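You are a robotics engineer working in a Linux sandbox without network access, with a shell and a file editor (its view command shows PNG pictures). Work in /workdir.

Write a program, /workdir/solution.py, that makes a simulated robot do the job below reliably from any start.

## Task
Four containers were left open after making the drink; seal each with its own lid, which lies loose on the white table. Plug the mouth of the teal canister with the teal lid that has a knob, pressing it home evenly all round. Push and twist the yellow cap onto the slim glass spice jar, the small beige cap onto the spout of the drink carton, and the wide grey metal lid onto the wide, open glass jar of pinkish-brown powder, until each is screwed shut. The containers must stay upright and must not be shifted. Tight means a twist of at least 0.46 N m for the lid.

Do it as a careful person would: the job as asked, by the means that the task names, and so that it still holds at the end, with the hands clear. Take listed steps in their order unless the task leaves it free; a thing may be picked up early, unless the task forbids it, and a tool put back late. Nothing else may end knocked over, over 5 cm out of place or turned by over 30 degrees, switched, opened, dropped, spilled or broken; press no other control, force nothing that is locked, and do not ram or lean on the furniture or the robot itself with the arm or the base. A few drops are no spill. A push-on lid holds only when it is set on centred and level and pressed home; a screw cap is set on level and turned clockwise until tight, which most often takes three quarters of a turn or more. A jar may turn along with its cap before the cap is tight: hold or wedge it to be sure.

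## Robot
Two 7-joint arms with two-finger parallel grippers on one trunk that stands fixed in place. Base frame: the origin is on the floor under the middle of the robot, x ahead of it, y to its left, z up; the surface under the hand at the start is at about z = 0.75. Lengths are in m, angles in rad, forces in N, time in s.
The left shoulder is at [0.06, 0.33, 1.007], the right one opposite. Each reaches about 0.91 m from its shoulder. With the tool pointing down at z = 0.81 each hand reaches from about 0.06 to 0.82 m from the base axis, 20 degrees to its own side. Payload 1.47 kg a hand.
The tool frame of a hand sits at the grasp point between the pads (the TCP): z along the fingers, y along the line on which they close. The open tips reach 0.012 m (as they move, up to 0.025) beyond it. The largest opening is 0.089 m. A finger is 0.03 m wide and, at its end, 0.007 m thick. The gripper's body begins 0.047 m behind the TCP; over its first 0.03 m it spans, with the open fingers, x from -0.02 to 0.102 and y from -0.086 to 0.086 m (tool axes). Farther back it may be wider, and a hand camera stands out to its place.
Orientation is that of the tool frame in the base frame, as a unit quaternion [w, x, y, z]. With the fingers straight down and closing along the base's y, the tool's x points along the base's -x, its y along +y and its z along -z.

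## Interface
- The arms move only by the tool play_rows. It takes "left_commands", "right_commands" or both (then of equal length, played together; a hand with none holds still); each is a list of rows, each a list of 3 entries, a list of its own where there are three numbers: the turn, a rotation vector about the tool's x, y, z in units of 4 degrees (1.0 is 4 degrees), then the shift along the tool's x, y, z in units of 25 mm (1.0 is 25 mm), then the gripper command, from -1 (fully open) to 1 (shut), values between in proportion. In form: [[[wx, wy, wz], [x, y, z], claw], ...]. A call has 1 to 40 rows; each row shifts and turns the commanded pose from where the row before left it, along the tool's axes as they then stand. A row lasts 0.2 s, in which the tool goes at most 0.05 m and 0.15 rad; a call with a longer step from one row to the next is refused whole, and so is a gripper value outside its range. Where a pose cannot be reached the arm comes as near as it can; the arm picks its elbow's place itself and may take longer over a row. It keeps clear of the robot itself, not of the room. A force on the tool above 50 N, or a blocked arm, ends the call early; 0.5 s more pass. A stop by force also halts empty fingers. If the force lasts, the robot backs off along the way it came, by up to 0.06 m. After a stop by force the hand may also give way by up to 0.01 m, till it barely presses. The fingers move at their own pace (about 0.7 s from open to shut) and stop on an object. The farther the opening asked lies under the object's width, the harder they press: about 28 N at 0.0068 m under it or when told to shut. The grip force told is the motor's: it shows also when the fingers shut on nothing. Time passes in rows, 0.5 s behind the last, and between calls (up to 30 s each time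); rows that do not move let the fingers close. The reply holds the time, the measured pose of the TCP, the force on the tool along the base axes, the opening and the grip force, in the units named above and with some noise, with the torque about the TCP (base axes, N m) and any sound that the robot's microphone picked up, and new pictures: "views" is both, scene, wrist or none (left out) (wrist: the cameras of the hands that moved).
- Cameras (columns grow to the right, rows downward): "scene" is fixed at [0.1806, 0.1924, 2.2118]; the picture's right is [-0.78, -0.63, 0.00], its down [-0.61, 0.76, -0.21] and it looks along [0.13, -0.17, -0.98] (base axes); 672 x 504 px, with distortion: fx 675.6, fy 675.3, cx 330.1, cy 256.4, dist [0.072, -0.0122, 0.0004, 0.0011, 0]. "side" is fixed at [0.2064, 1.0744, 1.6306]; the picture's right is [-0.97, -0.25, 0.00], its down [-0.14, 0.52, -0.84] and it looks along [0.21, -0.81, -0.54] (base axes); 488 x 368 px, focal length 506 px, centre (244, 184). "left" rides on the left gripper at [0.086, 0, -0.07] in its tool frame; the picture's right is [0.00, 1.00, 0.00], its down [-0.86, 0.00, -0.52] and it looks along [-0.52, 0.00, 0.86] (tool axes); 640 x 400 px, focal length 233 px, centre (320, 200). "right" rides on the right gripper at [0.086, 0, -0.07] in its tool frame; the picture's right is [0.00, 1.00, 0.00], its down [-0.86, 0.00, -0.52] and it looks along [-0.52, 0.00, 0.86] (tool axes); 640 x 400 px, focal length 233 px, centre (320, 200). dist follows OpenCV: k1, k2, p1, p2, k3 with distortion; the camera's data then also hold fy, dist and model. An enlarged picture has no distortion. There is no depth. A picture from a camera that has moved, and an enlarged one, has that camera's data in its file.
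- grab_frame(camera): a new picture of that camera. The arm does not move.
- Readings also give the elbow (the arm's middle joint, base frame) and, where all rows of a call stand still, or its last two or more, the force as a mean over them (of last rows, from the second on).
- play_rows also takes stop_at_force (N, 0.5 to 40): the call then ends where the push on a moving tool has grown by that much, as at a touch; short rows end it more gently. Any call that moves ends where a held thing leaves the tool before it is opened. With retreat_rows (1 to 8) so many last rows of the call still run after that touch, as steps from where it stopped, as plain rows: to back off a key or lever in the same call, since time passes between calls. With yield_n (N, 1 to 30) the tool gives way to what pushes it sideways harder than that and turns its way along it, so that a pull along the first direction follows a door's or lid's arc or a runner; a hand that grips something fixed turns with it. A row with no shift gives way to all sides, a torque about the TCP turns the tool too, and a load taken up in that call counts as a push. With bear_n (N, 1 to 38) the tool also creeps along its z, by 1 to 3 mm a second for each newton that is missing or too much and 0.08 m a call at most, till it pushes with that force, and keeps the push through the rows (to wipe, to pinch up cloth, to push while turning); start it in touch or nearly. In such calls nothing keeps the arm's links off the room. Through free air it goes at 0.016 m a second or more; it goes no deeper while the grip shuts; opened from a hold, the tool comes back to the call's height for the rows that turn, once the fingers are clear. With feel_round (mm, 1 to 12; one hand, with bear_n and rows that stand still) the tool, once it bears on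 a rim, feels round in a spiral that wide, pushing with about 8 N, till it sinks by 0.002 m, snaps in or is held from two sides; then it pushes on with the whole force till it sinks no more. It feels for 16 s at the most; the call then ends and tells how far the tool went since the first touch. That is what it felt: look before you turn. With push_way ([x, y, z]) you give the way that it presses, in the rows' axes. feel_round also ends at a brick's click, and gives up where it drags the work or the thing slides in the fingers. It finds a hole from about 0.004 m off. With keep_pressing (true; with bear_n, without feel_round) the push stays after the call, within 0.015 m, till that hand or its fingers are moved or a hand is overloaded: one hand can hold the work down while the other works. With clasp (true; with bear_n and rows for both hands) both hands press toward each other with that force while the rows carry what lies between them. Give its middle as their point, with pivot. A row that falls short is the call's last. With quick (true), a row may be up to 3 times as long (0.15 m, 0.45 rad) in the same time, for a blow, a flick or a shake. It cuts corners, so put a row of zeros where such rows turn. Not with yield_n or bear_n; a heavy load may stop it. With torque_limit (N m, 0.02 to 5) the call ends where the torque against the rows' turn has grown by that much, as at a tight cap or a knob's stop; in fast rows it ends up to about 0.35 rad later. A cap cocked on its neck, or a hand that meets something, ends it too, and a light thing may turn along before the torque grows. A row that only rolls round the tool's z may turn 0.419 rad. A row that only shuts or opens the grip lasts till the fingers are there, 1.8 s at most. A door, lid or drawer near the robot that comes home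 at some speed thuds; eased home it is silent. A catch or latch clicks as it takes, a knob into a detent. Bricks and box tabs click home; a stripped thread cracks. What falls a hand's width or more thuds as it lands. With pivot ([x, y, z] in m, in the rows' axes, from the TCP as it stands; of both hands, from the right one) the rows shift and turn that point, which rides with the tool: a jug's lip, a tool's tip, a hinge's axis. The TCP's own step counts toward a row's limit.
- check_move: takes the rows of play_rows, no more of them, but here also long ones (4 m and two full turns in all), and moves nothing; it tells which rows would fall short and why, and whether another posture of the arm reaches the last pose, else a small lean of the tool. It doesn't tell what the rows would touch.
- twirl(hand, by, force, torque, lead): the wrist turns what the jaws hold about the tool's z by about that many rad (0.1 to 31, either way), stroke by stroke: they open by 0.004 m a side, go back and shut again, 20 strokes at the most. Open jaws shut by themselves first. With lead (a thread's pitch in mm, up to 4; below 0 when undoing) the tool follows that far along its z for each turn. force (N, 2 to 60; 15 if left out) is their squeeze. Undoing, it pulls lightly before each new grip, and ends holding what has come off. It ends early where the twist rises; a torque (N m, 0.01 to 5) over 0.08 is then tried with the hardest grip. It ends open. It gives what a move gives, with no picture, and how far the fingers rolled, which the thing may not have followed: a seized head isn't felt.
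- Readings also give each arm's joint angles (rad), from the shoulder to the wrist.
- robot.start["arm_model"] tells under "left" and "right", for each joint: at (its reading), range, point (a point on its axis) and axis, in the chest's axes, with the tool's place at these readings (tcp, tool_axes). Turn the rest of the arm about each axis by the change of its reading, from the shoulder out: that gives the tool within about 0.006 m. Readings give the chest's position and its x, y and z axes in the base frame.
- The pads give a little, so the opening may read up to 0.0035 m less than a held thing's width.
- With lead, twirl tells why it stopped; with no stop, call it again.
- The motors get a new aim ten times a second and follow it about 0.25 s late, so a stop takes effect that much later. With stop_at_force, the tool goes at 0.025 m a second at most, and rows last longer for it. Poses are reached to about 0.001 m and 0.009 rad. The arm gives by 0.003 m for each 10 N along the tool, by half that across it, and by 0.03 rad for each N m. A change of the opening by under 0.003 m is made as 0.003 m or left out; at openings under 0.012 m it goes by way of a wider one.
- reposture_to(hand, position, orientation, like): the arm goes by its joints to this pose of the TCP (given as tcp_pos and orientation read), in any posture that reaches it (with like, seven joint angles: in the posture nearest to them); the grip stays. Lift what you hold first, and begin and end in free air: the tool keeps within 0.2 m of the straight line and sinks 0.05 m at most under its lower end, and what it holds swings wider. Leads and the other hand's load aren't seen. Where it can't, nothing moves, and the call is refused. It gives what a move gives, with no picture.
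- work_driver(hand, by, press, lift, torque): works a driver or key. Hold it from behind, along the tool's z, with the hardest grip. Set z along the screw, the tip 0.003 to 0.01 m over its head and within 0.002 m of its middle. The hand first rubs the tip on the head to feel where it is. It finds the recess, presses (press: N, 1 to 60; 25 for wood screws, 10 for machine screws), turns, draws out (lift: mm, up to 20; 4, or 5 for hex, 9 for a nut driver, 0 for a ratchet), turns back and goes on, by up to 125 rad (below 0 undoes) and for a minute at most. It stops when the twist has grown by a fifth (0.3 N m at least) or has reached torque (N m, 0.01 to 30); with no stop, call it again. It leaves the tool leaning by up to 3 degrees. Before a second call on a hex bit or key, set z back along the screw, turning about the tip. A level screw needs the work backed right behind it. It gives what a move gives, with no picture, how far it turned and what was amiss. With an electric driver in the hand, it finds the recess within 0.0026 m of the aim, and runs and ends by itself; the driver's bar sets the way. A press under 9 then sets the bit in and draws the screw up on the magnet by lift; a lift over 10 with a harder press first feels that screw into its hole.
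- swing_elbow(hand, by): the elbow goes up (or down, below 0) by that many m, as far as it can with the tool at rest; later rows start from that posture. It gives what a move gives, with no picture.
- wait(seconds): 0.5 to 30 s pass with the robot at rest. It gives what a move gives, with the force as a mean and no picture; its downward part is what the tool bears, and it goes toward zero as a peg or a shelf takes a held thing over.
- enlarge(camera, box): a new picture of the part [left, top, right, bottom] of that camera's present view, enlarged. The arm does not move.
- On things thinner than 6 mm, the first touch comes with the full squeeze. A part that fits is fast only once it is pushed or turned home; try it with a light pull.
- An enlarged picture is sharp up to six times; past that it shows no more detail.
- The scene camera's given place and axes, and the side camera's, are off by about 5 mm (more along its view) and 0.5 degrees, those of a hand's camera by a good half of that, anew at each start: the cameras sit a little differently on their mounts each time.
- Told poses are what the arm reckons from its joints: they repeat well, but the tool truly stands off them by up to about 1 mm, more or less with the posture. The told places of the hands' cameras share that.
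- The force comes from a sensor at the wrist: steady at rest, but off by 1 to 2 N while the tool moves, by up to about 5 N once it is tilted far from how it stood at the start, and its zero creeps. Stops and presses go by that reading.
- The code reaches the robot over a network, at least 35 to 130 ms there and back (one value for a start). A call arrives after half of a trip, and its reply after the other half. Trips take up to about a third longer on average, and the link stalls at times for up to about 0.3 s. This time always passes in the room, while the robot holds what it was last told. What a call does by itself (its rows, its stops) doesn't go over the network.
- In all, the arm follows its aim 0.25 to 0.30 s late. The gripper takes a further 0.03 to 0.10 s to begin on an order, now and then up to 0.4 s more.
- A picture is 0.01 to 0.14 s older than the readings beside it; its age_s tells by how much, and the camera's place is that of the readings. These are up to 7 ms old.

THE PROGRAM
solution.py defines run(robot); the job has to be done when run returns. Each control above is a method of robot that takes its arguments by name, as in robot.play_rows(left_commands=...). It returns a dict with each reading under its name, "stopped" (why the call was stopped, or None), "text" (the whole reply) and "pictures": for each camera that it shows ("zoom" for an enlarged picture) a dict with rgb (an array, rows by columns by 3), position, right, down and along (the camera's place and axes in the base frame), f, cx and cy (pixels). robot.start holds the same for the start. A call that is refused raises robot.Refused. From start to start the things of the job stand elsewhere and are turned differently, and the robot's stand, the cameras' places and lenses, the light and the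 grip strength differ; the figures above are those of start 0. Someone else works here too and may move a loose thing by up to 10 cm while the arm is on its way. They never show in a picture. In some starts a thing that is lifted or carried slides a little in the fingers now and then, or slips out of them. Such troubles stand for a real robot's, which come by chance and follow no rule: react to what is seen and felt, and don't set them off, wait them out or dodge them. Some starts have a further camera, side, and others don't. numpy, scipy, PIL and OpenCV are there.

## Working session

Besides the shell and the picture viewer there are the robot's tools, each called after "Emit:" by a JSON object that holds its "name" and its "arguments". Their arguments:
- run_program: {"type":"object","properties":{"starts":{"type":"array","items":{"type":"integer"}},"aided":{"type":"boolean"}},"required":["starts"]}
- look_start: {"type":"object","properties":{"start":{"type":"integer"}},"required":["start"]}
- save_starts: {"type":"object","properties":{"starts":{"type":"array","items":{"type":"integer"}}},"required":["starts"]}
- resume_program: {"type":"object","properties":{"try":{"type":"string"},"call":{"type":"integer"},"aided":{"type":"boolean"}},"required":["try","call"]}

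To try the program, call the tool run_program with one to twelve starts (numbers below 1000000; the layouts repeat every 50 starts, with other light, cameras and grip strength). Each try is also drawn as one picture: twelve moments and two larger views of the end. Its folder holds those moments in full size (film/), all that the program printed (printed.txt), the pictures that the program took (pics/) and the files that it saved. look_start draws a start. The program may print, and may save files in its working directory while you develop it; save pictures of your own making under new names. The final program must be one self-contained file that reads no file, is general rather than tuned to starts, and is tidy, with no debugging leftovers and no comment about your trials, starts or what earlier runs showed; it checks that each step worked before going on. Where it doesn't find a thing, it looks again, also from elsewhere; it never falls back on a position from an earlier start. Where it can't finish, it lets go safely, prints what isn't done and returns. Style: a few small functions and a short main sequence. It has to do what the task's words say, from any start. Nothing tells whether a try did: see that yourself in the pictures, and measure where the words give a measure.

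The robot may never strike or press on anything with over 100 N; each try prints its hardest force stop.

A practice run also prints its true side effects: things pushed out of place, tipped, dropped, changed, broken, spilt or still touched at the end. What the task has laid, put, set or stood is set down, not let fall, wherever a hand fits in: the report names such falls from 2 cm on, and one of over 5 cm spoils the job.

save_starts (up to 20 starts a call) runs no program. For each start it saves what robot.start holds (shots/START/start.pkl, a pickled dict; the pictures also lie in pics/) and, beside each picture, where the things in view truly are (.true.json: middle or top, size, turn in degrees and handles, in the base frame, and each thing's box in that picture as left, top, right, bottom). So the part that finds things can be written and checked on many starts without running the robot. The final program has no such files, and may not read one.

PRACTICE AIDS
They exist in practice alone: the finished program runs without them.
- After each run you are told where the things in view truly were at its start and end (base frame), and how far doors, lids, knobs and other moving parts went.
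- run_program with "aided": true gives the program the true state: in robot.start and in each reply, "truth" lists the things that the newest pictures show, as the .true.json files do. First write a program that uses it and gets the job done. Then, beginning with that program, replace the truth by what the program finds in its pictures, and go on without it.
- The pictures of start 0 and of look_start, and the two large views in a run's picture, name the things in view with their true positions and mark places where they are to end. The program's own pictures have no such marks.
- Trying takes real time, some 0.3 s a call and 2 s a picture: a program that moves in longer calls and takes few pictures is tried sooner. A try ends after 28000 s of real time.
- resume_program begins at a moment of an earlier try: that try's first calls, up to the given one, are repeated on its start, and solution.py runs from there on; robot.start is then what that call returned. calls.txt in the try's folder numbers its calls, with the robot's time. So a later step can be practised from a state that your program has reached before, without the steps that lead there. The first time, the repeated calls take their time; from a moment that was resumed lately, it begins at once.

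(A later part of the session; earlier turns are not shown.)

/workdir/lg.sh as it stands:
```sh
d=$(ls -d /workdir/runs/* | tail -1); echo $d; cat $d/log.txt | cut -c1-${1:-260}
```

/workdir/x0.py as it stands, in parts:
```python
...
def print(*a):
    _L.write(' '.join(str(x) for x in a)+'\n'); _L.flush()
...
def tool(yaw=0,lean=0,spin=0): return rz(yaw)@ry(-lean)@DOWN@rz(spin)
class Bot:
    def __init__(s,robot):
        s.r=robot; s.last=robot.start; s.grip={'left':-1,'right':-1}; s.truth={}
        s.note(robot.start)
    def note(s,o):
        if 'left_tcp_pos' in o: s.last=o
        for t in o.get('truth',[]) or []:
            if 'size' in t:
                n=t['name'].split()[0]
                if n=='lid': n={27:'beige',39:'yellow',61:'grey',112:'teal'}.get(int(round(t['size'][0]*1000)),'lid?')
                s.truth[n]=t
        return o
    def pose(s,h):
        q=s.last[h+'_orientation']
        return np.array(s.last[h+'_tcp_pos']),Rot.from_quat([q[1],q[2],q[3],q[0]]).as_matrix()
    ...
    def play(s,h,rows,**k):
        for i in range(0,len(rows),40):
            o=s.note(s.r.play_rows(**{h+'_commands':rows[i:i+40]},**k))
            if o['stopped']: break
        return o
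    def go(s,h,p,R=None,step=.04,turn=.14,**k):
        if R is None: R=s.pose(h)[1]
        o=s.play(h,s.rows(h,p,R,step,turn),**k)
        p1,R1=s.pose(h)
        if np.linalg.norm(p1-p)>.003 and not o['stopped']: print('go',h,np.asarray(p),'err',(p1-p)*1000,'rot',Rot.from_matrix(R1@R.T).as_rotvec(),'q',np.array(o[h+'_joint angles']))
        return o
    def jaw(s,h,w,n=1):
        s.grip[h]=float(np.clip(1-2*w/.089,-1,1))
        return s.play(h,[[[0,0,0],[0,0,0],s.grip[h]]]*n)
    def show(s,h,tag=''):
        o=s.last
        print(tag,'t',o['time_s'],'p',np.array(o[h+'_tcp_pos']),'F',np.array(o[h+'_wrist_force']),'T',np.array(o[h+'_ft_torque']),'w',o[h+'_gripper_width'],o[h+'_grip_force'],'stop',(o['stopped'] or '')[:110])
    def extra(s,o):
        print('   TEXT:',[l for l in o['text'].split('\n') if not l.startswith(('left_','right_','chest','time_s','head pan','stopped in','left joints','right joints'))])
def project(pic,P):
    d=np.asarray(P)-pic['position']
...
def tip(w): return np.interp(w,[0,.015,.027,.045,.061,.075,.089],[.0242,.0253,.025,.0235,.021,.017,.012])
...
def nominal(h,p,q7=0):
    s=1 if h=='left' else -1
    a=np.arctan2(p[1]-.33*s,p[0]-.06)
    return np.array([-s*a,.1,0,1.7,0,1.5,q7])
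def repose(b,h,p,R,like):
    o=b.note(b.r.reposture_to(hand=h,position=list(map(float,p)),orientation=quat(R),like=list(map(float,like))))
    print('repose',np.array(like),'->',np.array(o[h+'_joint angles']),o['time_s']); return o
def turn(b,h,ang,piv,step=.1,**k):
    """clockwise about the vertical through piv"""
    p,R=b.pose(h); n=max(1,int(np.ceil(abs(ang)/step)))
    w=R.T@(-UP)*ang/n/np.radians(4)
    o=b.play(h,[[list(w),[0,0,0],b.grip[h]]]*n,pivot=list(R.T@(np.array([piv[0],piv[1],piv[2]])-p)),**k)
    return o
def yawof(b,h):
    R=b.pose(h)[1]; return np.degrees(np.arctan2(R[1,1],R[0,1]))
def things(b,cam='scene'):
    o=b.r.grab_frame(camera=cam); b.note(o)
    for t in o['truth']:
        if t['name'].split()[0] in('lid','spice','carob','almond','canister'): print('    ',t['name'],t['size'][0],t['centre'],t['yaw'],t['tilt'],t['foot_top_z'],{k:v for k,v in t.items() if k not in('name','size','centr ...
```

```bash
cd /workdir; python3 - <<'E'
s=open('/workdir/x0.py').read()
s=s[:s.index('def things(')]+'''def things(b,cam='scene',*names):
    o=b.r.grab_frame(camera=cam); b.truth={}; b.note(o)
    print('     ',' | '.join(f"{n} {b.truth[n]['centre']} y{b.truth[n]['yaw']} t{b.truth[n]['tilt']} {b.truth[n]['foot_top_z']}" for n in names if n in b.truth))
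'''
s=s.replace("""        print('   TEXT:',[l for l in o['text'].split('\\n') if not l.startswith(""","""        x=([l for l in o['text'].split('\\n') if not l.startswith(""").replace("'left joints','right joints'))])","'left joints','right joints'))])\n        if x: print('   TEXT:',x)")
s=s.replace("s.grip={'left':-1,'right':-1}","s.grip={h:(1 if robot.start[h+'_grip_force']>5 else -1) for h in('left','right')}")
open('/workdir/x0.py','w').write(s)
E
cat > e4.py <<'E'
def run(robot):
    b=Bot(robot); h='left'
    print('arm_model' in robot.start, robot.start['left_joint angles'])
    R=b.pose(h)[1]
    b.jaw(h,.052); 
    turn(b,h,-3.5,b.pose(h)[0],step=.4); b.jaw(h,0); b.show(h,'regrip')
    o=b.play(h,[[[0,0,0],[0,0,0],1]]*5,bear_n=36); b.show(h,'bear'); b.extra(o)
    things(b,'side','spice','yellow')
    for i in range(12):
        o=turn(b,h,.3,b.pose(h)[0],bear_n=36,torque_limit=.6); b.show(h,f'turn {yawof(b,h):.0f}'); b.extra(o)
        things(b,'side','spice','yellow')
        if o['stopped']: break
E
cat x0.py e4.py > solution.py
```

```text
(no output)
```

Emit:
{"name": "resume_program", "arguments": {"try": "005_start34", "call": 26, "aided": true}}

```text
start 34: the program ran to its end; ended at 59 s after 29 calls; force stops 0; side effects: cinnamon/cap is still touched; picture: runs/006_start34/film.png
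truly, at the start (base frame, m): canister middle [0.325, -0.114, 0.817], turned 30.0 degrees; spice jar middle [0.538, 0.032, 0.8], turned -133.0 degrees; almond drink carton middle [0.583, -0.228, 0.851], turned -40.0 degrees; carob jar middle [0.619, 0.222, 0.801], turned -34.0 degrees; lid middle [0.43, -0.252, 0.755], turned -90.0 degrees; lid middle [0.5, 0.248, 0.759], turned -90.0 degrees
truly, at the end (base frame, m): canister middle [0.325, -0.114, 0.817], turned 30.0 degrees; spice jar middle [0.542, 0.024, 0.8], turned 68.0 degrees; almond drink carton middle [0.583, -0.228, 0.851], turned -40.0 degrees; carob jar middle [0.619, 0.222, 0.801], turned -34.0 degrees; lid middle [0.542, 0.024, 0.845], turned -138.0 degrees; lid middle [0.65, 0.068, 0.772], turned -90.0 degrees; small dish middle [0.775, 0.068, 0.763], turned -90.0 degrees; lid middle [0.43, -0.252, 0.755], turned -90.0 degrees; painted mug middle [0.85, -0.07, 0.801], turned -90.0 degrees; lid middle [0.58, 0.338, 0.757], turned -90.0 degrees; teaspoon middle [0.77, -0.172, 0.757], turned -90.0 degrees; coaster middle [0.595, -0.357, 0.753], turned -78.0 degrees; small dish middle [0.735, -0.317, 0.763], turned -90.0 degrees; kitchen scale tare button middle [0.572, 0.44, 0.769], slid to -0.0 (shut 0.0, open 0.002); syrup bottle middle [0.975, 0.12, 0.833], turned -96.0 degrees; syrup bottle flip lid middle [0.975, 0.12, 0.921], turned to -0.0 degrees (shut 0.0, open 150.0)
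truly, parts that move: kitchen scale tare button slides from 0 (shut) to 2 (open) mm: -0 at the start, -0 to -0 on the way, -0 at the end; syrup bottle flip lid turns from 0 (shut) to 150 (open) degrees: -0 at the start, -0 to -0 on the way, -0 at the end
```

```bash
cd /workdir; sh lg.sh
```

```text
/workdir/runs/006_start34
True [-0.302, 0.747, 1.089, 1.73, -0.719, 1.141, -1.888]
regrip t 42.6 p [0.5384 0.0319 0.8583] F [-0.6 -0.9  1.9] T [-0.07 -0.03  0.01] w 0.0389 27.6 stop 
bear t 44.2 p [0.5411 0.0299 0.8578] F [-8.6  4.7 34.5] T [0.39 0.43 0.04] w 0.0392 27.3 stop 
      spice [0.54, 0.03, 0.8] y-164.0 t1 [0.75, 0.851] | yellow [0.541, 0.03, 0.846] y69.0 t1 [0.836, 0.855]
turn -73 t 45.5 p [0.5426 0.0292 0.8578] F [-6.   4.2 33.3] T [0.29 0.25 0.03] w 0.0392 27.4 stop 
      spice [0.541, 0.03, 0.801] y-164.0 t2 [0.749, 0.852] | yellow [0.542, 0.029, 0.846] y52.0 t2 [0.836, 0.856]
turn -90 t 46.7 p [0.5435 0.029  0.8575] F [-4.8  3.8 33.9] T [0.19 0.13 0.03] w 0.0392 27.6 stop 
      spice [0.541, 0.03, 0.801] y-164.0 t3 [0.749, 0.852] | yellow [0.543, 0.029, 0.846] y34.0 t3 [0.835, 0.856]
turn -107 t 48.0 p [0.544  0.0282 0.8573] F [-4.   3.4 35.4] T [0.08 0.14 0.02] w 0.0392 27.6 stop 
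      spice [0.542, 0.029, 0.801] y-164.0 t3 [0.749, 0.852] | yellow [0.544, 0.028, 0.846] y16.0 t3 [0.835, 0.856]
turn -124 t 49.2 p [0.5443 0.0278 0.857 ] F [-4.1  3.1 35.3] T [0.06 0.12 0.03] w 0.0389 27.8 stop 
      spice [0.542, 0.029, 0.801] y-165.0 t3 [0.749, 0.852] | yellow [0.544, 0.028, 0.846] y-1.0 t3 [0.835, 0.856]
turn -141 t 50.5 p [0.5444 0.0283 0.8568] F [-2.8  3.1 36.1] T [ 0.01 -0.06  0.09] w 0.0389 28.0 stop 
      spice [0.543, 0.03, 0.801] y-176.0 t3 [0.749, 0.852] | yellow [0.545, 0.029, 0.845] y-18.0 t3 [0.835, 0.856]
turn -158 t 51.7 p [0.5472 0.0293 0.8567] F [ 0.6  3.4 35.5] T [-0.04 -0.16  0.14] w 0.0389 27.9 stop 
      spice [0.547, 0.031, 0.801] y168.0 t3 [0.749, 0.852] | yellow [0.547, 0.029, 0.845] y-35.0 t3 [0.835, 0.856]
turn -175 t 52.9 p [0.5487 0.0296 0.8564] F [ 3.7  3.3 35.8] T [-0.11 -0.25  0.11] w 0.0389 27.8 stop 
      spice [0.549, 0.031, 0.8] y151.0 t2 [0.75, 0.851] | yellow [0.549, 0.03, 0.845] y-52.0 t2 [0.835, 0.855]
turn 168 t 54.2 p [0.5495 0.028  0.8561] F [ 6.6  0.3 35. ] T [-0.18 -0.29  0.15] w 0.0389 27.6 stop 
      spice [0.551, 0.029, 0.8] y134.0 t1 [0.75, 0.851] | yellow [0.55, 0.028, 0.845] y-69.0 t1 [0.835, 0.855]
turn 150 t 55.4 p [0.5487 0.0254 0.8562] F [ 7.  -2.6 35.3] T [-0.3  -0.27  0.14] w 0.0389 27.6 stop 
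      spice [0.55, 0.025, 0.8] y117.0 t1 [0.75, 0.851] | yellow [0.549, 0.025, 0.845] y-86.0 t1 [0.836, 0.854]
turn 133 t 56.7 p [0.5465 0.0228 0.8559] F [ 5.4 -5.1 35.4] T [-0.3  -0.15  0.11] w 0.0389 28.1 stop 
      spice [0.547, 0.022, 0.8] y100.0 t1 [0.75, 0.851] | yellow [0.547, 0.023, 0.845] y-103.0 t1 [0.836, 0.854]
turn 115 t 57.9 p [0.5434 0.0207 0.8557] F [ 0.3 -6.4 37.6] T [-0.18 -0.02  0.13] w 0.0389 28.0 stop 
      spice [0.544, 0.021, 0.8] y82.0 t0 [0.75, 0.85] | yellow [0.544, 0.021, 0.845] y-121.0 t0 [0.836, 0.854]
turn 98 t 59.2 p [0.5424 0.0236 0.8555] F [-1.6 -1.7 36. ] T [-0.28 -0.02  0.23] w 0.0389 28.1 stop 
      spice [0.542, 0.024, 0.8] y68.0 t0 [0.75, 0.85] | yellow [0.542, 0.024, 0.845] y-138.0 t0 [0.836, 0.854]
```

```bash
cd /workdir
cat > e5.py <<'E'
def run(robot):
    b=Bot(robot); h='left'
    b.go('right',[.3,-.45,1.15],tool())
    y=np.array([.58,.338]); J=np.array([.619,.222])
    R=tool(1.5,0,np.pi)
    repose(b,h,[*y,1.0],R,nominal(h,y))
    b.jaw(h,.08,2)
    z=.75+.003+tip(.061)
    b.go(h,[*y,z+.03],R); b.go(h,[*y,z],R,step=.01); b.show(h,'at')
    b.jaw(h,0); b.show(h,'grip')
    b.go(h,[*y,.95],R,views='wrist'); b.show(h,'lift')
    b.go(h,[*J,.95],R)
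    b.go(h,[*J,z+.1+.01],R); b.go(h,[*J,z+.1+.005],R); b.show(h,'over')
    o=b.go(h,[*J,z+.07],R,step=.001,stop_at_force=4); b.show(h,'touch')
    things(b,'side','carob','grey')
    o=b.play(h,[[[0,0,0],[0,0,0],1]]*5,bear_n=10,views='wrist'); b.show(h,'bear'); b.extra(o)
    b.note(robot.wait(seconds=1)); b.show(h,'wait')
    for i in range(8):
        o=turn(b,h,.5,b.pose(h)[0],bear_n=10,torque_limit=.1); b.show(h,f'turn {yawof(b,h):.0f}'); b.extra(o)
        things(b,'side','carob','grey')
        if o['stopped']: break
    b.note(robot.wait(seconds=1)); b.show(h,'wait')
    b.jaw(h,.075); b.show(h,'open')
    turn(b,h,-3.5,b.pose(h)[0],step=.4); b.show(h,'back'); b.jaw(h,0); b.show(h,'regrip')
    o=b.play(h,[[[0,0,0],[0,0,0],1]]*5,bear_n=38); b.show(h,'bear'); b.extra(o)
    for i in range(12):
        o=turn(b,h,.2,b.pose(h)[0],step=.05,bear_n=38,torque_limit=.6); b.show(h,f'turn {yawof(b,h):.0f}'); b.extra(o)
        things(b,'side','carob','grey')
        if o['stopped']: break
E
cat x0.py e5.py > solution.py
```

```text
(no output)
```

Emit:
{"name": "run_program", "arguments": {"starts": [34], "aided": true}}

```text
start 34: the program ran to its end; ended at 66 s after 59 calls; force stops 0; side effects: carob jar is still touched; picture: runs/007_start34/film.png
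truly, at the start (base frame, m): canister middle [0.325, -0.114, 0.817], turned 30.0 degrees; spice jar middle [0.538, 0.032, 0.8], turned -133.0 degrees; almond drink carton middle [0.583, -0.228, 0.851], turned -40.0 degrees; carob jar middle [0.619, 0.222, 0.801], turned -34.0 degrees; lid middle [0.43, -0.252, 0.755], turned -90.0 degrees; lid middle [0.5, 0.248, 0.759], turned -90.0 degrees
truly, at the end (base frame, m): canister middle [0.325, -0.114, 0.817], turned 30.0 degrees; spice jar middle [0.538, 0.032, 0.8], turned -133.0 degrees; almond drink carton middle [0.583, -0.228, 0.851], turned -40.0 degrees; carob jar middle [0.63, 0.227, 0.802], turned 179.0 degrees; lid middle [0.63, 0.227, 0.85], turned -96.0 degrees; lid middle [0.5, 0.248, 0.759], turned -90.0 degrees; lid middle [0.65, 0.068, 0.772], turned -90.0 degrees; small dish middle [0.775, 0.068, 0.763], turned -90.0 degrees; kitchen scale tare button middle [0.572, 0.44, 0.769], slid to -0.0 (shut 0.0, open 0.002); kitchen scale middle [0.655, 0.5, 0.759], turned -87.0 degrees; painted mug middle [0.85, -0.07, 0.801], turned -90.0 degrees; syrup bottle middle [0.975, 0.12, 0.833], turned -96.0 degrees; syrup bottle flip lid middle [0.975, 0.12, 0.921], turned to -0.0 degrees (shut 0.0, open 150.0); lid middle [0.95, 0.43, 0.859], turned -82.0 degrees; almonds jar middle [0.95, 0.43, 0.806], turned -82.0 degrees; mug middle [0.885, 0.585, 0.797], turned 60.0 degrees
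truly, parts that move: kitchen scale tare button slides from 0 (shut) to 2 (open) mm: -0 at the start, -0 to -0 on the way, -0 at the end; syrup bottle flip lid turns from 0 (shut) to 150 (open) degrees: -0 at the start, -0 to -0 on the way, -0 at the end
```

```bash
cd /workdir; sh lg.sh
```

```text
/workdir/runs/007_start34
repose [-0.0154  0.1     0.      1.7     0.      1.5     0.    ] -> [ 1.042  0.353 -1.222  1.756  0.346  1.276  1.234] 7.3
at t 11.4 p [0.5803 0.3377 0.7736] F [-0.1  0.3  0.1] T [-0.05 -0.01  0.  ] w 0.0799 0.1 stop 
grip t 13.1 p [0.5802 0.3372 0.7745] F [-0.1  0.2  0. ] T [-0.05 -0.02  0.01] w 0.0605 27.8 stop 
lift t 14.6 p [0.5798 0.3379 0.9506] F [ 0.   0.1 -0.3] T [-0.03  0.01  0.01] w 0.0605 28.0 stop 
over t 17.8 p [0.6188 0.2224 0.8782] F [-0.2  0.1 -0.2] T [-0.02 -0.01  0.01] w 0.0605 27.5 stop 
touch t 21.0 p [0.6193 0.2227 0.8689] F [-0.2  0.   0.2] T [-0.02 -0.01  0.  ] w 0.0605 27.6 stop stopped in row 13 (left hand): the force on the tool changed by as much as was asked; the commanded pose now l
      carob [0.62, 0.223, 0.801] y-34.0 t0 [0.75, 0.853] | grey [0.95, 0.43, 0.859] y-82.0 t0 [0.851, 0.866]
bear t 22.6 p [0.6198 0.2228 0.8689] F [-3.1 -0.3 10.2] T [-0.01  0.05  0.01] w 0.0605 27.8 stop 
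wait t 24.2 p [0.6198 0.2228 0.8689] F [-3.1 -0.3 10.1] T [-0.01  0.05  0.  ] w 0.0605 27.9 stop 
turn -32 t 26.6 p [0.6215 0.2226 0.869 ] F [1.4 0.  9.7] T [0.04 0.01 0.07] w 0.0605 28.3 stop 
      carob [0.622, 0.222, 0.801] y-45.0 t0 [0.75, 0.853] | grey [0.95, 0.43, 0.859] y-82.0 t0 [0.851, 0.866]
turn -61 t 28.2 p [0.6216 0.2225 0.8687] F [1.4 0.  9.5] T [ 0.01 -0.01  0.06] w 0.0605 27.7 stop 
      carob [0.622, 0.222, 0.801] y-45.0 t0 [0.75, 0.853] | grey [0.95, 0.43, 0.859] y-82.0 t0 [0.851, 0.866]
turn -90 t 29.9 p [0.6217 0.2224 0.8683] F [1.1 0.1 9.1] T [0.03 0.04 0.07] w 0.0605 27.5 stop 
      carob [0.622, 0.222, 0.801] y-45.0 t0 [0.75, 0.853] | grey [0.95, 0.43, 0.859] y-82.0 t0 [0.851, 0.866]
turn -118 t 31.6 p [0.6217 0.2222 0.8679] F [1.4 0.3 9.2] T [0.01 0.02 0.07] w 0.0605 27.8 stop 
      carob [0.622, 0.222, 0.801] y-45.0 t0 [0.75, 0.853] | grey [0.95, 0.43, 0.859] y-82.0 t0 [0.851, 0.866]
turn -147 t 33.2 p [0.6216 0.2219 0.8676] F [ 0.   0.4 10.6] T [0.06 0.05 0.07] w 0.0605 27.8 stop 
      carob [0.622, 0.222, 0.801] y-45.0 t0 [0.75, 0.853] | grey [0.95, 0.43, 0.859] y-82.0 t0 [0.851, 0.866]
turn -176 t 34.9 p [0.6215 0.2218 0.8673] F [1.4 0.2 8.9] T [0.05 0.06 0.07] w 0.0605 28.2 stop 
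      carob [0.622, 0.222, 0.801] y-45.0 t0 [0.75, 0.853] | grey [0.95, 0.43, 0.859] y-82.0 t0 [0.851, 0.866]
turn 156 t 36.5 p [0.6212 0.2218 0.8671] F [ 1.  -0.1  9. ] T [0.01 0.   0.04] w 0.0605 27.5 stop 
      carob [0.622, 0.222, 0.801] y-46.0 t0 [0.75, 0.853] | grey [0.95, 0.43, 0.859] y-82.0 t0 [0.851, 0.866]
turn 127 t 38.1 p [0.6212 0.2218 0.8668] F [-1.4 -0.6  9.5] T [ 0.05 -0.06  0.07] w 0.0605 28.4 stop 
      carob [0.622, 0.222, 0.801] y-46.0 t0 [0.75, 0.853] | grey [0.95, 0.43, 0.859] y-82.0 t0 [0.851, 0.866]
wait t 39.7 p [0.6212 0.2218 0.8668] F [-1.4 -0.5  9.5] T [ 0.04 -0.06  0.05] w 0.0605 28.2 stop 
open t 41.1 p [0.6211 0.2218 0.8667] F [-0.4  0.   0. ] T [ 0.   -0.05  0.  ] w 0.0749 0.1 stop 
back t 43.5 p [0.6194 0.2234 0.8596] F [-0.2  0.5  0.4] T [-0.07 -0.02  0.  ] w 0.0749 0.1 stop 
regrip t 45.3 p [0.6195 0.2223 0.8602] F [ 0.7 -0.1  2.7] T [ 0.   -0.05  0.01] w 0.0612 27.3 stop 
bear t 46.8 p [0.6212 0.2226 0.8502] F [-6.6  0.5 25.6] T [ 0.37  0.56 -0.05] w 0.0608 28.2 stop 
turn -43 t 48.2 p [0.6244 0.2248 0.8496] F [-7.7  4.4 36.5] T [0.3  0.33 0.31] w 0.0608 27.9 stop 
      carob [0.625, 0.225, 0.801] y-56.0 t0 [0.75, 0.853] | grey [0.95, 0.43, 0.859] y-82.0 t0 [0.851, 0.866]
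turn -54 t 50.5 p [0.6278 0.2254 0.8487] F [-1.9  3.8 37.4] T [0.54 0.19 0.34] w 0.0616 27.8 stop 
      carob [0.628, 0.225, 0.801] y-68.0 t0 [0.75, 0.853] | grey [0.95, 0.43, 0.859] y-82.0 t0 [0.851, 0.866]
turn -66 t 51.9 p [0.6292 0.2237 0.8477] F [-1.1  1.6 37.4] T [0.1  0.01 0.47] w 0.0623 27.9 stop 
      carob [0.629, 0.223, 0.801] y-79.0 t0 [0.75, 0.853] | grey [0.95, 0.43, 0.859] y-82.0 t0 [0.851, 0.866]
turn -78 t 53.3 p [0.63   0.2215 0.8471] F [ 4.2  0.2 35.1] T [0.   0.03 0.32] w 0.0626 27.8 stop 
      carob [0.63, 0.221, 0.801] y-91.0 t0 [0.75, 0.853] | grey [0.95, 0.43, 0.859] y-82.0 t0 [0.851, 0.866]
turn -89 t 54.8 p [0.6296 0.2202 0.8459] F [ 1.  -0.8 36.5] T [-0.3   0.05  0.43] w 0.0637 28.2 stop 
      carob [0.629, 0.219, 0.801] y-102.0 t0 [0.75, 0.853] | grey [0.95, 0.43, 0.859] y-82.0 t0 [0.851, 0.866]
turn -101 t 56.2 p [0.6288 0.22   0.8444] F [ 0.3 -1.9 35.8] T [0.07 0.01 0.44] w 0.0648 27.9 stop 
      carob [0.628, 0.219, 0.801] y-113.0 t0 [0.75, 0.853] | grey [0.95, 0.43, 0.859] y-82.0 t0 [0.851, 0.866]
turn -112 t 58.6 p [0.6287 0.2202 0.8434] F [ 0.6 -1.4 36.9] T [-0.28  0.21  0.44] w 0.0655 27.8 stop 
      carob [0.628, 0.22, 0.801] y-124.0 t0 [0.75, 0.853] | grey [0.95, 0.43, 0.859] y-82.0 t0 [0.851, 0.866]
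turn -124 t 60.0 p [0.6284 0.2201 0.8419] F [-0.6 -0.7 36. ] T [-0.26  0.27  0.41] w 0.067 28.0 stop 
      carob [0.628, 0.22, 0.801] y-136.0 t0 [0.75, 0.853] | grey [0.95, 0.43, 0.859] y-82.0 t0 [0.851, 0.866]
turn -135 t 61.5 p [0.6285 0.2202 0.84  ] F [-1.2 -0.6 36.2] T [ 0.14 -0.21  0.43] w 0.0684 27.8 stop 
      carob [0.628, 0.22, 0.801] y-146.0 t0 [0.75, 0.853] | grey [0.95, 0.43, 0.859] y-82.0 t0 [0.851, 0.866]
turn -146 t 62.9 p [0.6285 0.221  0.8387] F [-1.4  1.1 36.1] T [-0.1   0.29  0.39] w 0.0691 28.6 stop 
      carob [0.627, 0.221, 0.801] y-158.0 t0 [0.75, 0.853] | grey [0.95, 0.43, 0.859] y-82.0 t0 [0.851, 0.866]
turn -157 t 64.3 p [0.6288 0.2234 0.8382] F [-3.3  3.4 37.7] T [ 0.08 -0.19  0.28] w 0.0695 28.2 stop 
      carob [0.629, 0.224, 0.801] y-169.0 t0 [0.75, 0.853] | grey [0.95, 0.43, 0.859] y-82.0 t0 [0.851, 0.866]
turn -169 t 65.8 p [0.6308 0.2257 0.8379] F [-3.4  5.8 39.9] T [ 0.13 -0.57  0.15] w 0.0695 27.8 stop 
      carob [0.63, 0.227, 0.802] y179.0 t0 [0.75, 0.853] | grey [0.95, 0.43, 0.859] y-82.0 t0 [0.851, 0.866]
```

```bash
cd /workdir
sed -n 28,40p runs/007_start34/calls.txt
cat > e6.py <<'E'
def run(robot):
    b=Bot(robot); h='left'
    b.grip[h]=1
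    b.show(h,'start')
    b.jaw(h,.075); b.show(h,'open')
    b.note(robot.wait(seconds=1)); b.show(h,'wait')
    p,R=b.pose(h)
    b.play(h,[[[0,0,0],[0,0,-.04*10],b.grip[h]]]); b.show(h,'up 10 cmd')
    b.go(h,p+[0,0,.05]); b.show(h,'up'); turn(b,h,-3.5,b.pose(h)[0],step=.4)
    R=tool(1.0,0,np.pi)
    b.go(h,p+[0,0,.03],R); b.go(h,p+[0,0,.002],R); b.show(h,'down'); b.jaw(h,0); b.show(h,'grip')
    for i in range(14):
        b.play(h,[[[0,0,0],[0,0,.04],1]]*1+[[[0,0,0],[0,0,0],1]]*2); b.show(h,f'push {i+1}mm')
    b.play(h,[[[0,0,0],[0,0,-.04],1]]*8);b.show(h,'relax')
    b.jaw(h,.075); b.go(h,p+[0,0,.03],R)
    b.jaw(h,.046,3); b.go(h,p+[0,0,.02],R)
    b.go(h,p+[0,0,.0],R,step=.001,stop_at_force=3); b.show(h,'top touch')
    g=b.grip[h]
    for i in range(30):
        b.play(h,[[[0,0,0],[0,0,.04],g]]*1+[[[0,0,0],[0,0,0],g]]*2); b.show(h,f'push {i+1}mm')
        if b.last['left_wrist_force'][2]>42: break
    things(b,'side','carob')
    for i in range(14):
        o=turn(b,h,.1,b.pose(h)[0],step=.05); b.show(h,f'turn {yawof(b,h):.0f}')
        o=b.r.grab_frame(camera='side'); print([(t['name'],t['centre'],t['yaw']) for t in o['truth'] if 'centre' in t and abs(t['centre'][0]-.62)<.03 and abs(t['centre'][1]-.22)<.03])
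E
cat x0.py e6.py > solution.py
```

```text
28 36.6 s grab_frame
29 38.1 s play_rows
30 38.2 s grab_frame
31 39.7 s wait
32 41.1 s play_rows
33 43.5 s play_rows
34 45.3 s play_rows
35 46.8 s play_rows
36 48.2 s play_rows
37 48.3 s grab_frame
38 50.5 s play_rows
39 50.5 s grab_frame
40 51.9 s play_rows
```

Emit:
{"name": "resume_program", "arguments": {"try": "007_start34", "call": 31, "aided": true}}

```text
start 34: the program ran to its end; ended at 134 s after 86 calls; force stops 0; side effects: carob jar/cap is still touched; picture: runs/008_start34/film.png
truly, at the start (base frame, m): canister middle [0.325, -0.114, 0.817], turned 30.0 degrees; spice jar middle [0.538, 0.032, 0.8], turned -133.0 degrees; almond drink carton middle [0.583, -0.228, 0.851], turned -40.0 degrees; carob jar middle [0.619, 0.222, 0.801], turned -34.0 degrees; lid middle [0.43, -0.252, 0.755], turned -90.0 degrees; lid middle [0.5, 0.248, 0.759], turned -90.0 degrees
truly, at the end (base frame, m): canister middle [0.325, -0.114, 0.817], turned 30.0 degrees; spice jar middle [0.538, 0.032, 0.8], turned -133.0 degrees; almond drink carton middle [0.583, -0.228, 0.851], turned -40.0 degrees; carob jar middle [0.63, 0.222, 0.801], turned -85.0 degrees; lid middle [0.63, 0.222, 0.849], turned -34.0 degrees; lid middle [0.5, 0.248, 0.759], turned -90.0 degrees; lid middle [0.65, 0.068, 0.772], turned -90.0 degrees; small dish middle [0.775, 0.068, 0.763], turned -90.0 degrees; kitchen scale tare button middle [0.572, 0.44, 0.769], slid to -0.0 (shut 0.0, open 0.002); kitchen scale middle [0.655, 0.5, 0.759], turned -87.0 degrees; syrup bottle flip lid middle [0.975, 0.12, 0.921], turned to -0.0 degrees (shut 0.0, open 150.0); painted mug middle [0.85, -0.07, 0.801], turned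 -90.0 degrees; syrup bottle middle [0.975, 0.12, 0.833], turned -96.0 degrees; lid middle [0.95, 0.43, 0.859], turned -82.0 degrees; almonds jar middle [0.95, 0.43, 0.806], turned -82.0 degrees; mug middle [0.885, 0.585, 0.797], turned 60.0 degrees
truly, parts that move: kitchen scale tare button slides from 0 (shut) to 2 (open) mm: -0 at the start, -0 to -0 on the way, -0 at the end; syrup bottle flip lid turns from 0 (shut) to 150 (open) degrees: -0 at the start, -0 to -0 on the way, -0 at the end
```

```bash
cd /workdir; sh lg.sh
```

```text
/workdir/runs/008_start34
start t 39.7 p [0.6212 0.2217 0.8667] F [-1.4 -0.5  9.5] T [ 0.04 -0.06  0.05] w 0.0605 28.1 stop 
open t 41.1 p [0.6211 0.2217 0.8666] F [-0.4  0.   0. ] T [ 0.   -0.05  0.  ] w 0.0749 0.0 stop 
wait t 42.7 p [0.6211 0.2217 0.8667] F [-0.4 -0.1  0. ] T [ 0.   -0.06  0.  ] w 0.0749 0.1 stop 
up 10 cmd t 43.5 p [0.6195 0.2221 0.8699] F [-0.3  0.5  0.1] T [-0.07 -0.04 -0.01] w 0.0749 0.1 stop 
up t 44.5 p [0.6207 0.2222 0.9159] F [-0.2  0.1 -0.3] T [-0.03 -0.04  0.01] w 0.0749 0.2 stop 
down t 48.5 p [0.6211 0.2208 0.8689] F [-0.2  0.4 -0.1] T [-0.06 -0.02  0.  ] w 0.0749 0.1 stop 
grip t 50.2 p [0.6206 0.2211 0.868 ] F [-0.2  0.3  0. ] T [-0.05 -0.02  0.01] w 0.0612 28.2 stop 
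push 1mm t 51.3 p [0.6206 0.2211 0.868 ] F [-0.8  0.4  2.5] T [-0.04  0.    0.  ] w 0.0612 27.8 stop 
push 2mm t 52.5 p [0.6206 0.2211 0.868 ] F [-1.6  0.4  4.2] T [-0.03  0.02  0.  ] w 0.0612 27.7 stop 
push 3mm t 53.7 p [0.6206 0.2211 0.868 ] F [-2.6  0.5  5.9] T [-0.03  0.04  0.  ] w 0.0612 27.8 stop 
push 4mm t 54.9 p [0.6207 0.221  0.868 ] F [-3.3  0.6  7.6] T [0.   0.07 0.  ] w 0.0612 28.0 stop 
push 5mm t 56.0 p [0.6208 0.221  0.868 ] F [-4.   0.7  9.3] T [0.02 0.12 0.01] w 0.0612 28.3 stop 
push 6mm t 57.2 p [0.6209 0.221  0.868 ] F [-4.8  0.8 11.1] T [0.02 0.17 0.01] w 0.0612 27.4 stop 
push 7mm t 58.4 p [0.6211 0.221  0.8681] F [-5.6  0.9 12.8] T [0.04 0.22 0.02] w 0.0612 28.2 stop 
push 8mm t 59.6 p [0.6214 0.2209 0.8683] F [-6.2  0.9 14.5] T [0.05 0.27 0.02] w 0.0612 27.9 stop 
push 9mm t 60.8 p [0.6211 0.2209 0.8682] F [-6.   0.9 15.4] T [0.07 0.21 0.03] w 0.0612 27.7 stop 
push 10mm t 61.9 p [0.6215 0.2209 0.8683] F [-7.4  1.2 18. ] T [0.06 0.32 0.04] w 0.0612 28.0 stop 
push 11mm t 63.1 p [0.6214 0.2209 0.8682] F [-7.4  0.9 19. ] T [0.09 0.27 0.04] w 0.0612 28.5 stop 
push 12mm t 64.3 p [0.6214 0.2209 0.8682] F [-7.9  1.  20.5] T [0.1  0.3  0.04] w 0.0612 28.0 stop 
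push 13mm t 65.5 p [0.6215 0.2208 0.8682] F [-8.6  1.  22.3] T [0.13 0.33 0.06] w 0.0612 28.1 stop 
push 14mm t 66.6 p [0.6216 0.2208 0.8682] F [-9.3  1.  24. ] T [0.15 0.38 0.06] w 0.0612 27.6 stop 
relax t 68.8 p [0.6213 0.2208 0.8682] F [-2.6  0.5 10.4] T [0.08 0.08 0.04] w 0.0612 28.0 stop 
go left [0.6211 0.2217 0.8967] err [-1.3  0.4 -5.9] rot [ 0.      0.     -0.0039] q [ 0.742  0.49  -0.656  1.723  0.339  1.045  0.967]
top touch t 75.7 p [0.6219 0.2217 0.8801] F [0.1 0.  0.7] T [-0.01  0.02  0.01] w 0.0464 0.1 stop stopped in row 10 (left hand): the force on the tool changed by as much as was asked; the commanded pose now l
push 1mm t 77.0 p [0.6219 0.2216 0.8801] F [-0.2 -0.3  2.3] T [-0.02  0.02  0.03] w 0.0464 0.3 stop 
push 2mm t 78.1 p [0.622  0.2215 0.88  ] F [-1.  -0.1  4.1] T [-0.01  0.04  0.03] w 0.0464 0.4 stop 
push 3mm t 79.3 p [0.622  0.2215 0.8799] F [-1.8  0.   5.6] T [0.   0.07 0.02] w 0.0464 0.8 stop 
push 4mm t 80.5 p [0.6221 0.2215 0.8799] F [-2.5  0.   7.3] T [0.02 0.11 0.03] w 0.0468 1.2 stop 
push 5mm t 81.7 p [0.6222 0.2214 0.8798] F [-3.2  0.2  9. ] T [0.03 0.15 0.02] w 0.0468 2.3 stop 
push 6mm t 82.9 p [0.6224 0.2217 0.8795] F [-1.6  0.   9.5] T [0.02 0.08 0.01] w 0.0464 1.3 stop 
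push 7mm t 84.0 p [0.6225 0.2217 0.8795] F [-1.8  0.1 10. ] T [0.02 0.1  0.01] w 0.0464 1.3 stop 
push 8mm t 85.2 p [0.6226 0.2216 0.8794] F [-2.5  0.1 11.4] T [0.04 0.13 0.  ] w 0.0468 2.2 stop 
push 9mm t 87.4 p [0.6232 0.2211 0.878 ] F [-3.   0.2 13.9] T [-0.03  0.16  0.  ] w 0.054 6.8 stop 
push 10mm t 88.6 p [0.6233 0.2212 0.88  ] F [-3.2 -0.9 15.6] T [0.03 0.12 0.02] w 0.0457 2.9 stop 
push 11mm t 89.8 p [0.6233 0.2212 0.8799] F [-3.7 -1.  17.2] T [0.06 0.16 0.03] w 0.0461 3.1 stop 
push 12mm t 90.9 p [0.6234 0.2211 0.8798] F [-4.4 -0.9 18.9] T [0.07 0.2  0.02] w 0.0461 3.7 stop 
push 13mm t 92.1 p [0.6236 0.2211 0.8798] F [-4.9 -0.9 20.3] T [0.11 0.28 0.03] w 0.0464 4.4 stop 
push 14mm t 93.3 p [0.6236 0.2211 0.8798] F [-5.1 -0.9 20.4] T [0.09 0.26 0.02] w 0.0464 4.1 stop 
push 15mm t 95.2 p [0.6238 0.2212 0.88  ] F [-5.9 -0.3 23.9] T [0.13 0.4  0.02] w 0.0443 10.9 stop 
push 16mm t 96.3 p [0.6239 0.2212 0.8795] F [-5.7 -0.5 25. ] T [0.14 0.39 0.01] w 0.0454 5.2 stop 
push 17mm t 97.5 p [0.6239 0.2212 0.8795] F [-5.6 -0.5 25.1] T [0.15 0.37 0.01] w 0.0454 6.7 stop 
push 18mm t 98.7 p [0.6242 0.221  0.8794] F [-7.3 -0.4 28. ] T [0.19 0.5  0.02] w 0.0457 6.9 stop 
push 19mm t 99.9 p [0.6242 0.2211 0.8794] F [-7.2 -0.4 28. ] T [0.18 0.49 0.03] w 0.0457 7.5 stop 
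push 20mm t 101.1 p [0.6242 0.2211 0.8793] F [-7.7 -0.4 29.6] T [0.18 0.52 0.03] w 0.0457 7.7 stop 
push 21mm t 102.8 p [0.6244 0.2211 0.8794] F [-7.9  0.2 30.9] T [0.31 0.56 0.01] w 0.0446 7.6 stop 
push 22mm t 104.5 p [0.6245 0.2211 0.8772] F [-8.5  0.2 30.3] T [ 0.17  0.44 -0.02] w 0.054 11.4 stop 
push 23mm t 106.2 p [0.625  0.2205 0.8798] F [-9.9 -0.2 35.9] T [0.25 0.73 0.02] w 0.0443 8.6 stop 
push 24mm t 108.0 p [0.6246 0.2209 0.8783] F [-10.7   0.   35.4] T [0.23 0.68 0.02] w 0.05 11.8 stop 
push 25mm t 110.0 p [0.6249 0.2208 0.8789] F [-12.    0.1  39.6] T [0.28 0.83 0.05] w 0.0475 14.6 stop 
push 26mm t 112.1 p [0.6251 0.2208 0.8791] F [-10.6  -0.2  38.8] T [0.29 0.71 0.07] w 0.0464 11.3 stop 
push 27mm t 113.8 p [0.6248 0.2209 0.878 ] F [-12.8   0.2  40. ] T [0.22 0.74 0.05] w 0.0508 14.3 stop 
push 28mm t 115.0 p [0.6249 0.2209 0.8779] F [-13.4   0.2  41.2] T [0.22 0.74 0.06] w 0.0511 14.5 stop 
push 29mm t 116.2 p [0.6246 0.221  0.8778] F [-12.6   0.2  42.4] T [0.19 0.74 0.06] w 0.0511 15.6 stop 
      carob [0.623, 0.222, 0.802] y-45.0 t0 [0.75, 0.853]
turn -38 t 117.3 p [0.6249 0.2207 0.8777] F [-12.9  -0.1  42.2] T [0.26 0.64 0.08] w 0.0511 15.1 stop 
[('carob jar', [0.623, 0.222, 0.802], -45.0), ('lid', [0.623, 0.222, 0.849], 35.0)]
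turn -44 t 118.3 p [0.6253 0.2209 0.8778] F [-12.6   0.6  41.3] T [0.16 0.7  0.07] w 0.0511 15.1 stop 
[('carob jar', [0.624, 0.222, 0.802], -45.0), ('lid', [0.624, 0.222, 0.85], 30.0)]
turn -50 t 119.4 p [0.6253 0.2209 0.8777] F [-13.    0.6  42.1] T [0.17 0.6  0.07] w 0.0511 15.4 stop 
[('carob jar', [0.624, 0.222, 0.802], -45.0), ('lid', [0.624, 0.222, 0.85], 24.0)]
turn -55 t 120.4 p [0.6251 0.2208 0.8777] F [-12.3   0.5  40.3] T [0.14 0.6  0.07] w 0.0511 14.4 stop 
[('carob jar', [0.624, 0.222, 0.802], -45.0), ('lid', [0.624, 0.222, 0.849], 18.0)]
turn -61 t 121.4 p [0.6249 0.2211 0.8776] F [-12.8   1.8  40.3] T [0.23 0.58 0.14] w 0.0508 14.5 stop 
[('carob jar', [0.624, 0.223, 0.802], -47.0), ('lid', [0.624, 0.223, 0.849], 12.0)]
turn -66 t 122.5 p [0.6256 0.2227 0.8777] F [-11.6   2.9  39.5] T [0.23 0.5  0.17] w 0.0508 13.7 stop 
[('carob jar', [0.624, 0.224, 0.802], -51.0), ('lid', [0.624, 0.224, 0.849], 7.0)]
turn -72 t 123.5 p [0.6265 0.2236 0.8775] F [-9.5  3.1 39. ] T [0.27 0.45 0.23] w 0.0508 13.7 stop 
[('carob jar', [0.626, 0.226, 0.802], -55.0), ('lid', [0.626, 0.226, 0.849], 1.0)]
turn -78 t 124.6 p [0.6276 0.2247 0.8777] F [-6.8  3.8 37.8] T [0.27 0.4  0.33] w 0.0504 12.9 stop 
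[('carob jar', [0.627, 0.227, 0.801], -59.0), ('lid', [0.627, 0.227, 0.849], -4.0)]
turn -83 t 125.7 p [0.6289 0.2251 0.8776] F [-4.6  4.6 37. ] T [0.23 0.4  0.33] w 0.0508 12.7 stop 
[('carob jar', [0.628, 0.227, 0.801], -63.0), ('lid', [0.628, 0.227, 0.849], -10.0)]
turn -89 t 127.7 p [0.63   0.2237 0.8755] F [-2.2  2.8 35. ] T [ 0.06  0.54 -0.09] w 0.0562 19.0 stop 
[('carob jar', [0.63, 0.226, 0.801], -68.0), ('lid', [0.63, 0.226, 0.849], -16.0)]
turn -95 t 129.2 p [0.6304 0.2219 0.8795] F [-0.9  1.4 38. ] T [0.   0.39 0.42] w 0.04 9.5 stop 
[('carob jar', [0.63, 0.225, 0.801], -73.0), ('lid', [0.63, 0.225, 0.849], -21.0)]
turn -101 t 130.8 p [0.6302 0.2207 0.8767] F [ 0.9 -0.2 33.3] T [-0.09  0.27  0.21] w 0.049 12.4 stop 
[('carob jar', [0.631, 0.224, 0.801], -77.0), ('lid', [0.631, 0.224, 0.849], -26.0)]
turn -107 t 132.4 p [0.6299 0.2195 0.8768] F [ 0.4 -1.8 34.4] T [-0.06  0.32  0.29] w 0.0475 12.6 stop 
[('carob jar', [0.63, 0.223, 0.801], -81.0), ('lid', [0.63, 0.223, 0.849], -30.0)]
turn -112 t 133.5 p [0.6295 0.2186 0.8767] F [ 0.8 -2.2 33.6] T [-0.06  0.29  0.35] w 0.0475 12.3 stop 
[('carob jar', [0.63, 0.222, 0.801], -85.0), ('lid', [0.63, 0.222, 0.849], -34.0)]
```

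```bash
cd /workdir
sed -n 32,42p runs/008_start34/calls.txt | tr '\n' ';'; grep -c . runs/008_start34/calls.txt
cat > e7.py <<'E'
def run(robot):
    b=Bot(robot); h='left'
    b.grip[h]=1
    data=[]
    cmd=np.zeros(6)
    def step(d):
        nonlocal cmd
        d=np.array(d,float); p,R=b.pose(h); cmd=cmd+d
        b.play(h,[[list(R.T@d[3:]/np.radians(4)),list(R.T@d[:3]/.025),1]]+[[[0,0,0],[0,0,0],1]]*4)
        o=b.last; p,R=b.pose(h)
        data.append((cmd.copy(),p,R,np.r_[o[h+'_wrist_force'],o[h+'_ft_torque']],o[h+'_joint angles']))
        b.show(h,str(cmd*1000))
    step([0]*6)
    for i in range(3): step([.001,0,-.004,0,0,0])
    for k,a in ((0,.002),(1,.002),(3,.02),(4,.02),(5,-.02)):
        e=np.zeros(6); e[k]=a
        step(e); step(-2*e); step(e)
    for i in range(8):
        step([.001,0,-.003,0,0,0])
        if b.last['left_wrist_force'][2]>42: break
    pickle.dump(data,open('d.pkl','wb'))
E
cat x0.py e7.py > solution.py
```

```text
32 41.1 s play_rows;33 42.7 s wait;34 43.5 s play_rows;35 44.5 s play_rows;36 46.9 s play_rows;37 47.7 s play_rows;38 48.5 s play_rows;39 50.2 s play_rows;40 51.3 s play_rows;41 52.5 s play_rows;42 53.7 s play_rows;117
```

Emit:
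{"name": "resume_program", "arguments": {"try": "008_start34", "call": 39, "aided": true}}

```text
start 34: the program ran to its end; ended at 93 s after 27 calls; force stops 0; side effects: carob jar is still touched; carob jar/cap is still touched; picture: runs/009_start34/film.png
truly, at the start (base frame, m): canister middle [0.325, -0.114, 0.817], turned 30.0 degrees; spice jar middle [0.538, 0.032, 0.8], turned -133.0 degrees; almond drink carton middle [0.583, -0.228, 0.851], turned -40.0 degrees; carob jar middle [0.619, 0.222, 0.801], turned -34.0 degrees; lid middle [0.43, -0.252, 0.755], turned -90.0 degrees; lid middle [0.5, 0.248, 0.759], turned -90.0 degrees
truly, at the end (base frame, m): canister middle [0.325, -0.114, 0.817], turned 30.0 degrees; spice jar middle [0.538, 0.032, 0.8], turned -133.0 degrees; almond drink carton middle [0.583, -0.228, 0.851], turned -40.0 degrees; carob jar middle [0.631, 0.22, 0.802], turned -38.0 degrees; lid middle [0.632, 0.22, 0.85], turned 38.0 degrees; lid middle [0.5, 0.248, 0.759], turned -90.0 degrees; lid middle [0.65, 0.068, 0.772], turned -90.0 degrees; small dish middle [0.775, 0.068, 0.763], turned -90.0 degrees; kitchen scale tare button middle [0.572, 0.44, 0.769], slid to -0.0 (shut 0.0, open 0.002); kitchen scale middle [0.655, 0.5, 0.759], turned -87.0 degrees; painted mug middle [0.85, -0.07, 0.801], turned -90.0 degrees; syrup bottle middle [0.975, 0.12, 0.833], turned -96.0 degrees; syrup bottle flip lid middle [0.975, 0.12, 0.921], turned to -0.0 degrees (shut 0.0, open 150.0); lid middle [0.95, 0.43, 0.859], turned -82.0 degrees; almonds jar middle [0.95, 0.43, 0.806], turned -82.0 degrees; mug middle [0.885, 0.585, 0.797], turned 60.0 degrees
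truly, parts that move: kitchen scale tare button slides from 0 (shut) to 2 (open) mm: -0 at the start, -0 to -0 on the way, -0 at the end; syrup bottle flip lid turns from 0 (shut) to 150 (open) degrees: -0 at the start, -0 to -0 on the way, -0 at the end
```

```bash
cd /workdir; sh lg.sh | sed 's/stop $//'
```

```text
/workdir/runs/009_start34
[0. 0. 0. 0. 0. 0.] t 51.7 p [0.6207 0.221  0.8681] F [-0.4  0.3  0.1] T [-0.05 -0.04  0.  ] w 0.0612 27.7 
[ 1.  0. -4.  0.  0.  0.] t 53.3 p [0.6214 0.2211 0.8681] F [-4.   0.6  7.7] T [0.01 0.2  0.02] w 0.0612 28.1 
[ 2.  0. -8.  0.  0.  0.] t 54.9 p [0.6223 0.2208 0.8683] F [-7.1  0.9 14.7] T [0.1  0.37 0.03] w 0.0612 28.0 
[  3.   0. -12.   0.   0.   0.] t 56.5 p [0.6244 0.2206 0.8685] F [-8.5  0.5 20.2] T [0.24 0.56 0.07] w 0.0612 28.5 
[  5.   0. -12.   0.   0.   0.] t 58.0 p [0.6258 0.2207 0.8687] F [-8.4  0.4 19.8] T [0.24 0.54 0.07] w 0.0612 27.7 
[  1.   0. -12.   0.   0.   0.] t 59.6 p [0.6238 0.2201 0.8678] F [-5.4 -0.5 18. ] T [0.18 0.17 0.05] w 0.0612 27.9 
[  3.   0. -12.   0.   0.   0.] t 61.2 p [0.6248 0.22   0.8682] F [-7.5 -0.3 19.7] T [0.14 0.35 0.07] w 0.0612 27.3 
[  3.   2. -12.   0.   0.   0.] t 62.8 p [0.625  0.2212 0.8683] F [-6.8 -1.5 19.7] T [0.07 0.33 0.06] w 0.0612 27.8 
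[  3.  -2. -12.   0.   0.   0.] t 64.3 p [0.6252 0.2199 0.8681] F [-7.2  1.7 19.5] T [0.18 0.38 0.06] w 0.0612 28.2 
[  3.   0. -12.   0.   0.   0.] t 65.9 p [0.6254 0.22   0.8682] F [-7.  -0.2 19.6] T [0.17 0.4  0.06] w 0.0612 28.3 
[  3.   0. -12.  20.   0.   0.] t 67.5 p [0.6254 0.2198 0.8681] F [-6.9 -1.1 19.5] T [0.08 0.27 0.03] w 0.0612 27.6 
[  3.   0. -12. -20.   0.   0.] t 69.1 p [0.6254 0.2203 0.8678] F [-6.4 -1.  19.3] T [0.29 0.47 0.07] w 0.0612 28.2 
[  3.   0. -12.   0.   0.   0.] t 70.6 p [0.6253 0.2195 0.8677] F [-5.8 -1.  17. ] T [-0.07  0.16  0.02] w 0.0612 27.9 
[  3.   0. -12.   0.  20.   0.] t 72.2 p [0.6265 0.2199 0.868 ] F [-3.5 -1.2 16.1] T [-0.04 -0.1   0.02] w 0.0612 28.1 
[  3.   0. -12.   0. -20.   0.] t 73.8 p [0.6248 0.2191 0.8673] F [-6.6 -1.4 17.7] T [0.23 0.41 0.08] w 0.0612 27.8 
[  3.   0. -12.   0.   0.   0.] t 75.4 p [0.6254 0.2195 0.8677] F [-4.9 -1.3 17. ] T [0.09 0.09 0.04] w 0.0612 28.0 
[  3.   0. -12.   0.   0. -20.] t 77.0 p [0.6254 0.2197 0.8677] F [-4.9 -1.2 17.1] T [0.07 0.08 0.04] w 0.0612 27.9 
[  3.   0. -12.   0.   0.  20.] t 78.5 p [0.6261 0.2188 0.8675] F [-4.2 -1.7 16.8] T [0.07 0.1  0.01] w 0.0612 28.5 
[  3.   0. -12.   0.   0.   0.] t 80.1 p [0.6261 0.2189 0.8675] F [-4.9 -1.4 16.9] T [0.06 0.07 0.04] w 0.0612 27.8 
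[  4.   0. -15.   0.   0.   0.] t 81.7 p [0.6267 0.2192 0.8678] F [-7.8 -1.3 22.8] T [0.12 0.35 0.06] w 0.0612 28.1 
[  5.   0. -18.   0.   0.   0.] t 83.3 p [0.6294 0.2202 0.8669] F [-6.2 -0.5 24.3] T [0.06 0.11 0.01] w 0.0612 28.3 
[  6.   0. -21.   0.   0.   0.] t 84.8 p [0.6281 0.2208 0.8595] F [-7.6  0.4 19.7] T [0.05 0.26 0.02] w 0.0608 27.0 
[  7.   0. -24.   0.   0.   0.] t 86.4 p [0.6293 0.221  0.8598] F [-9.7  0.4 24.6] T [0.16 0.48 0.06] w 0.0608 27.4 
[  8.   0. -27.   0.   0.   0.] t 88.0 p [0.6319 0.2205 0.8571] F [-6.8  0.5 23. ] T [0.01 0.11 0.02] w 0.0612 27.7 
[  9.   0. -30.   0.   0.   0.] t 89.6 p [0.6316 0.2214 0.8528] F [-8.1  0.6 21.5] T [0.15 0.3  0.05] w 0.0608 26.7 
[ 10.   0. -33.   0.   0.   0.] t 91.1 p [0.632  0.2214 0.8528] F [-11.7   1.3  27.3] T [0.17 0.45 0.06] w 0.0608 27.0 
[ 11.   0. -36.   0.   0.   0.] t 92.7 p [0.633  0.2215 0.8527] F [-15.    1.1  34.3] T [0.28 0.73 0.11] w 0.0608 26.7 
```

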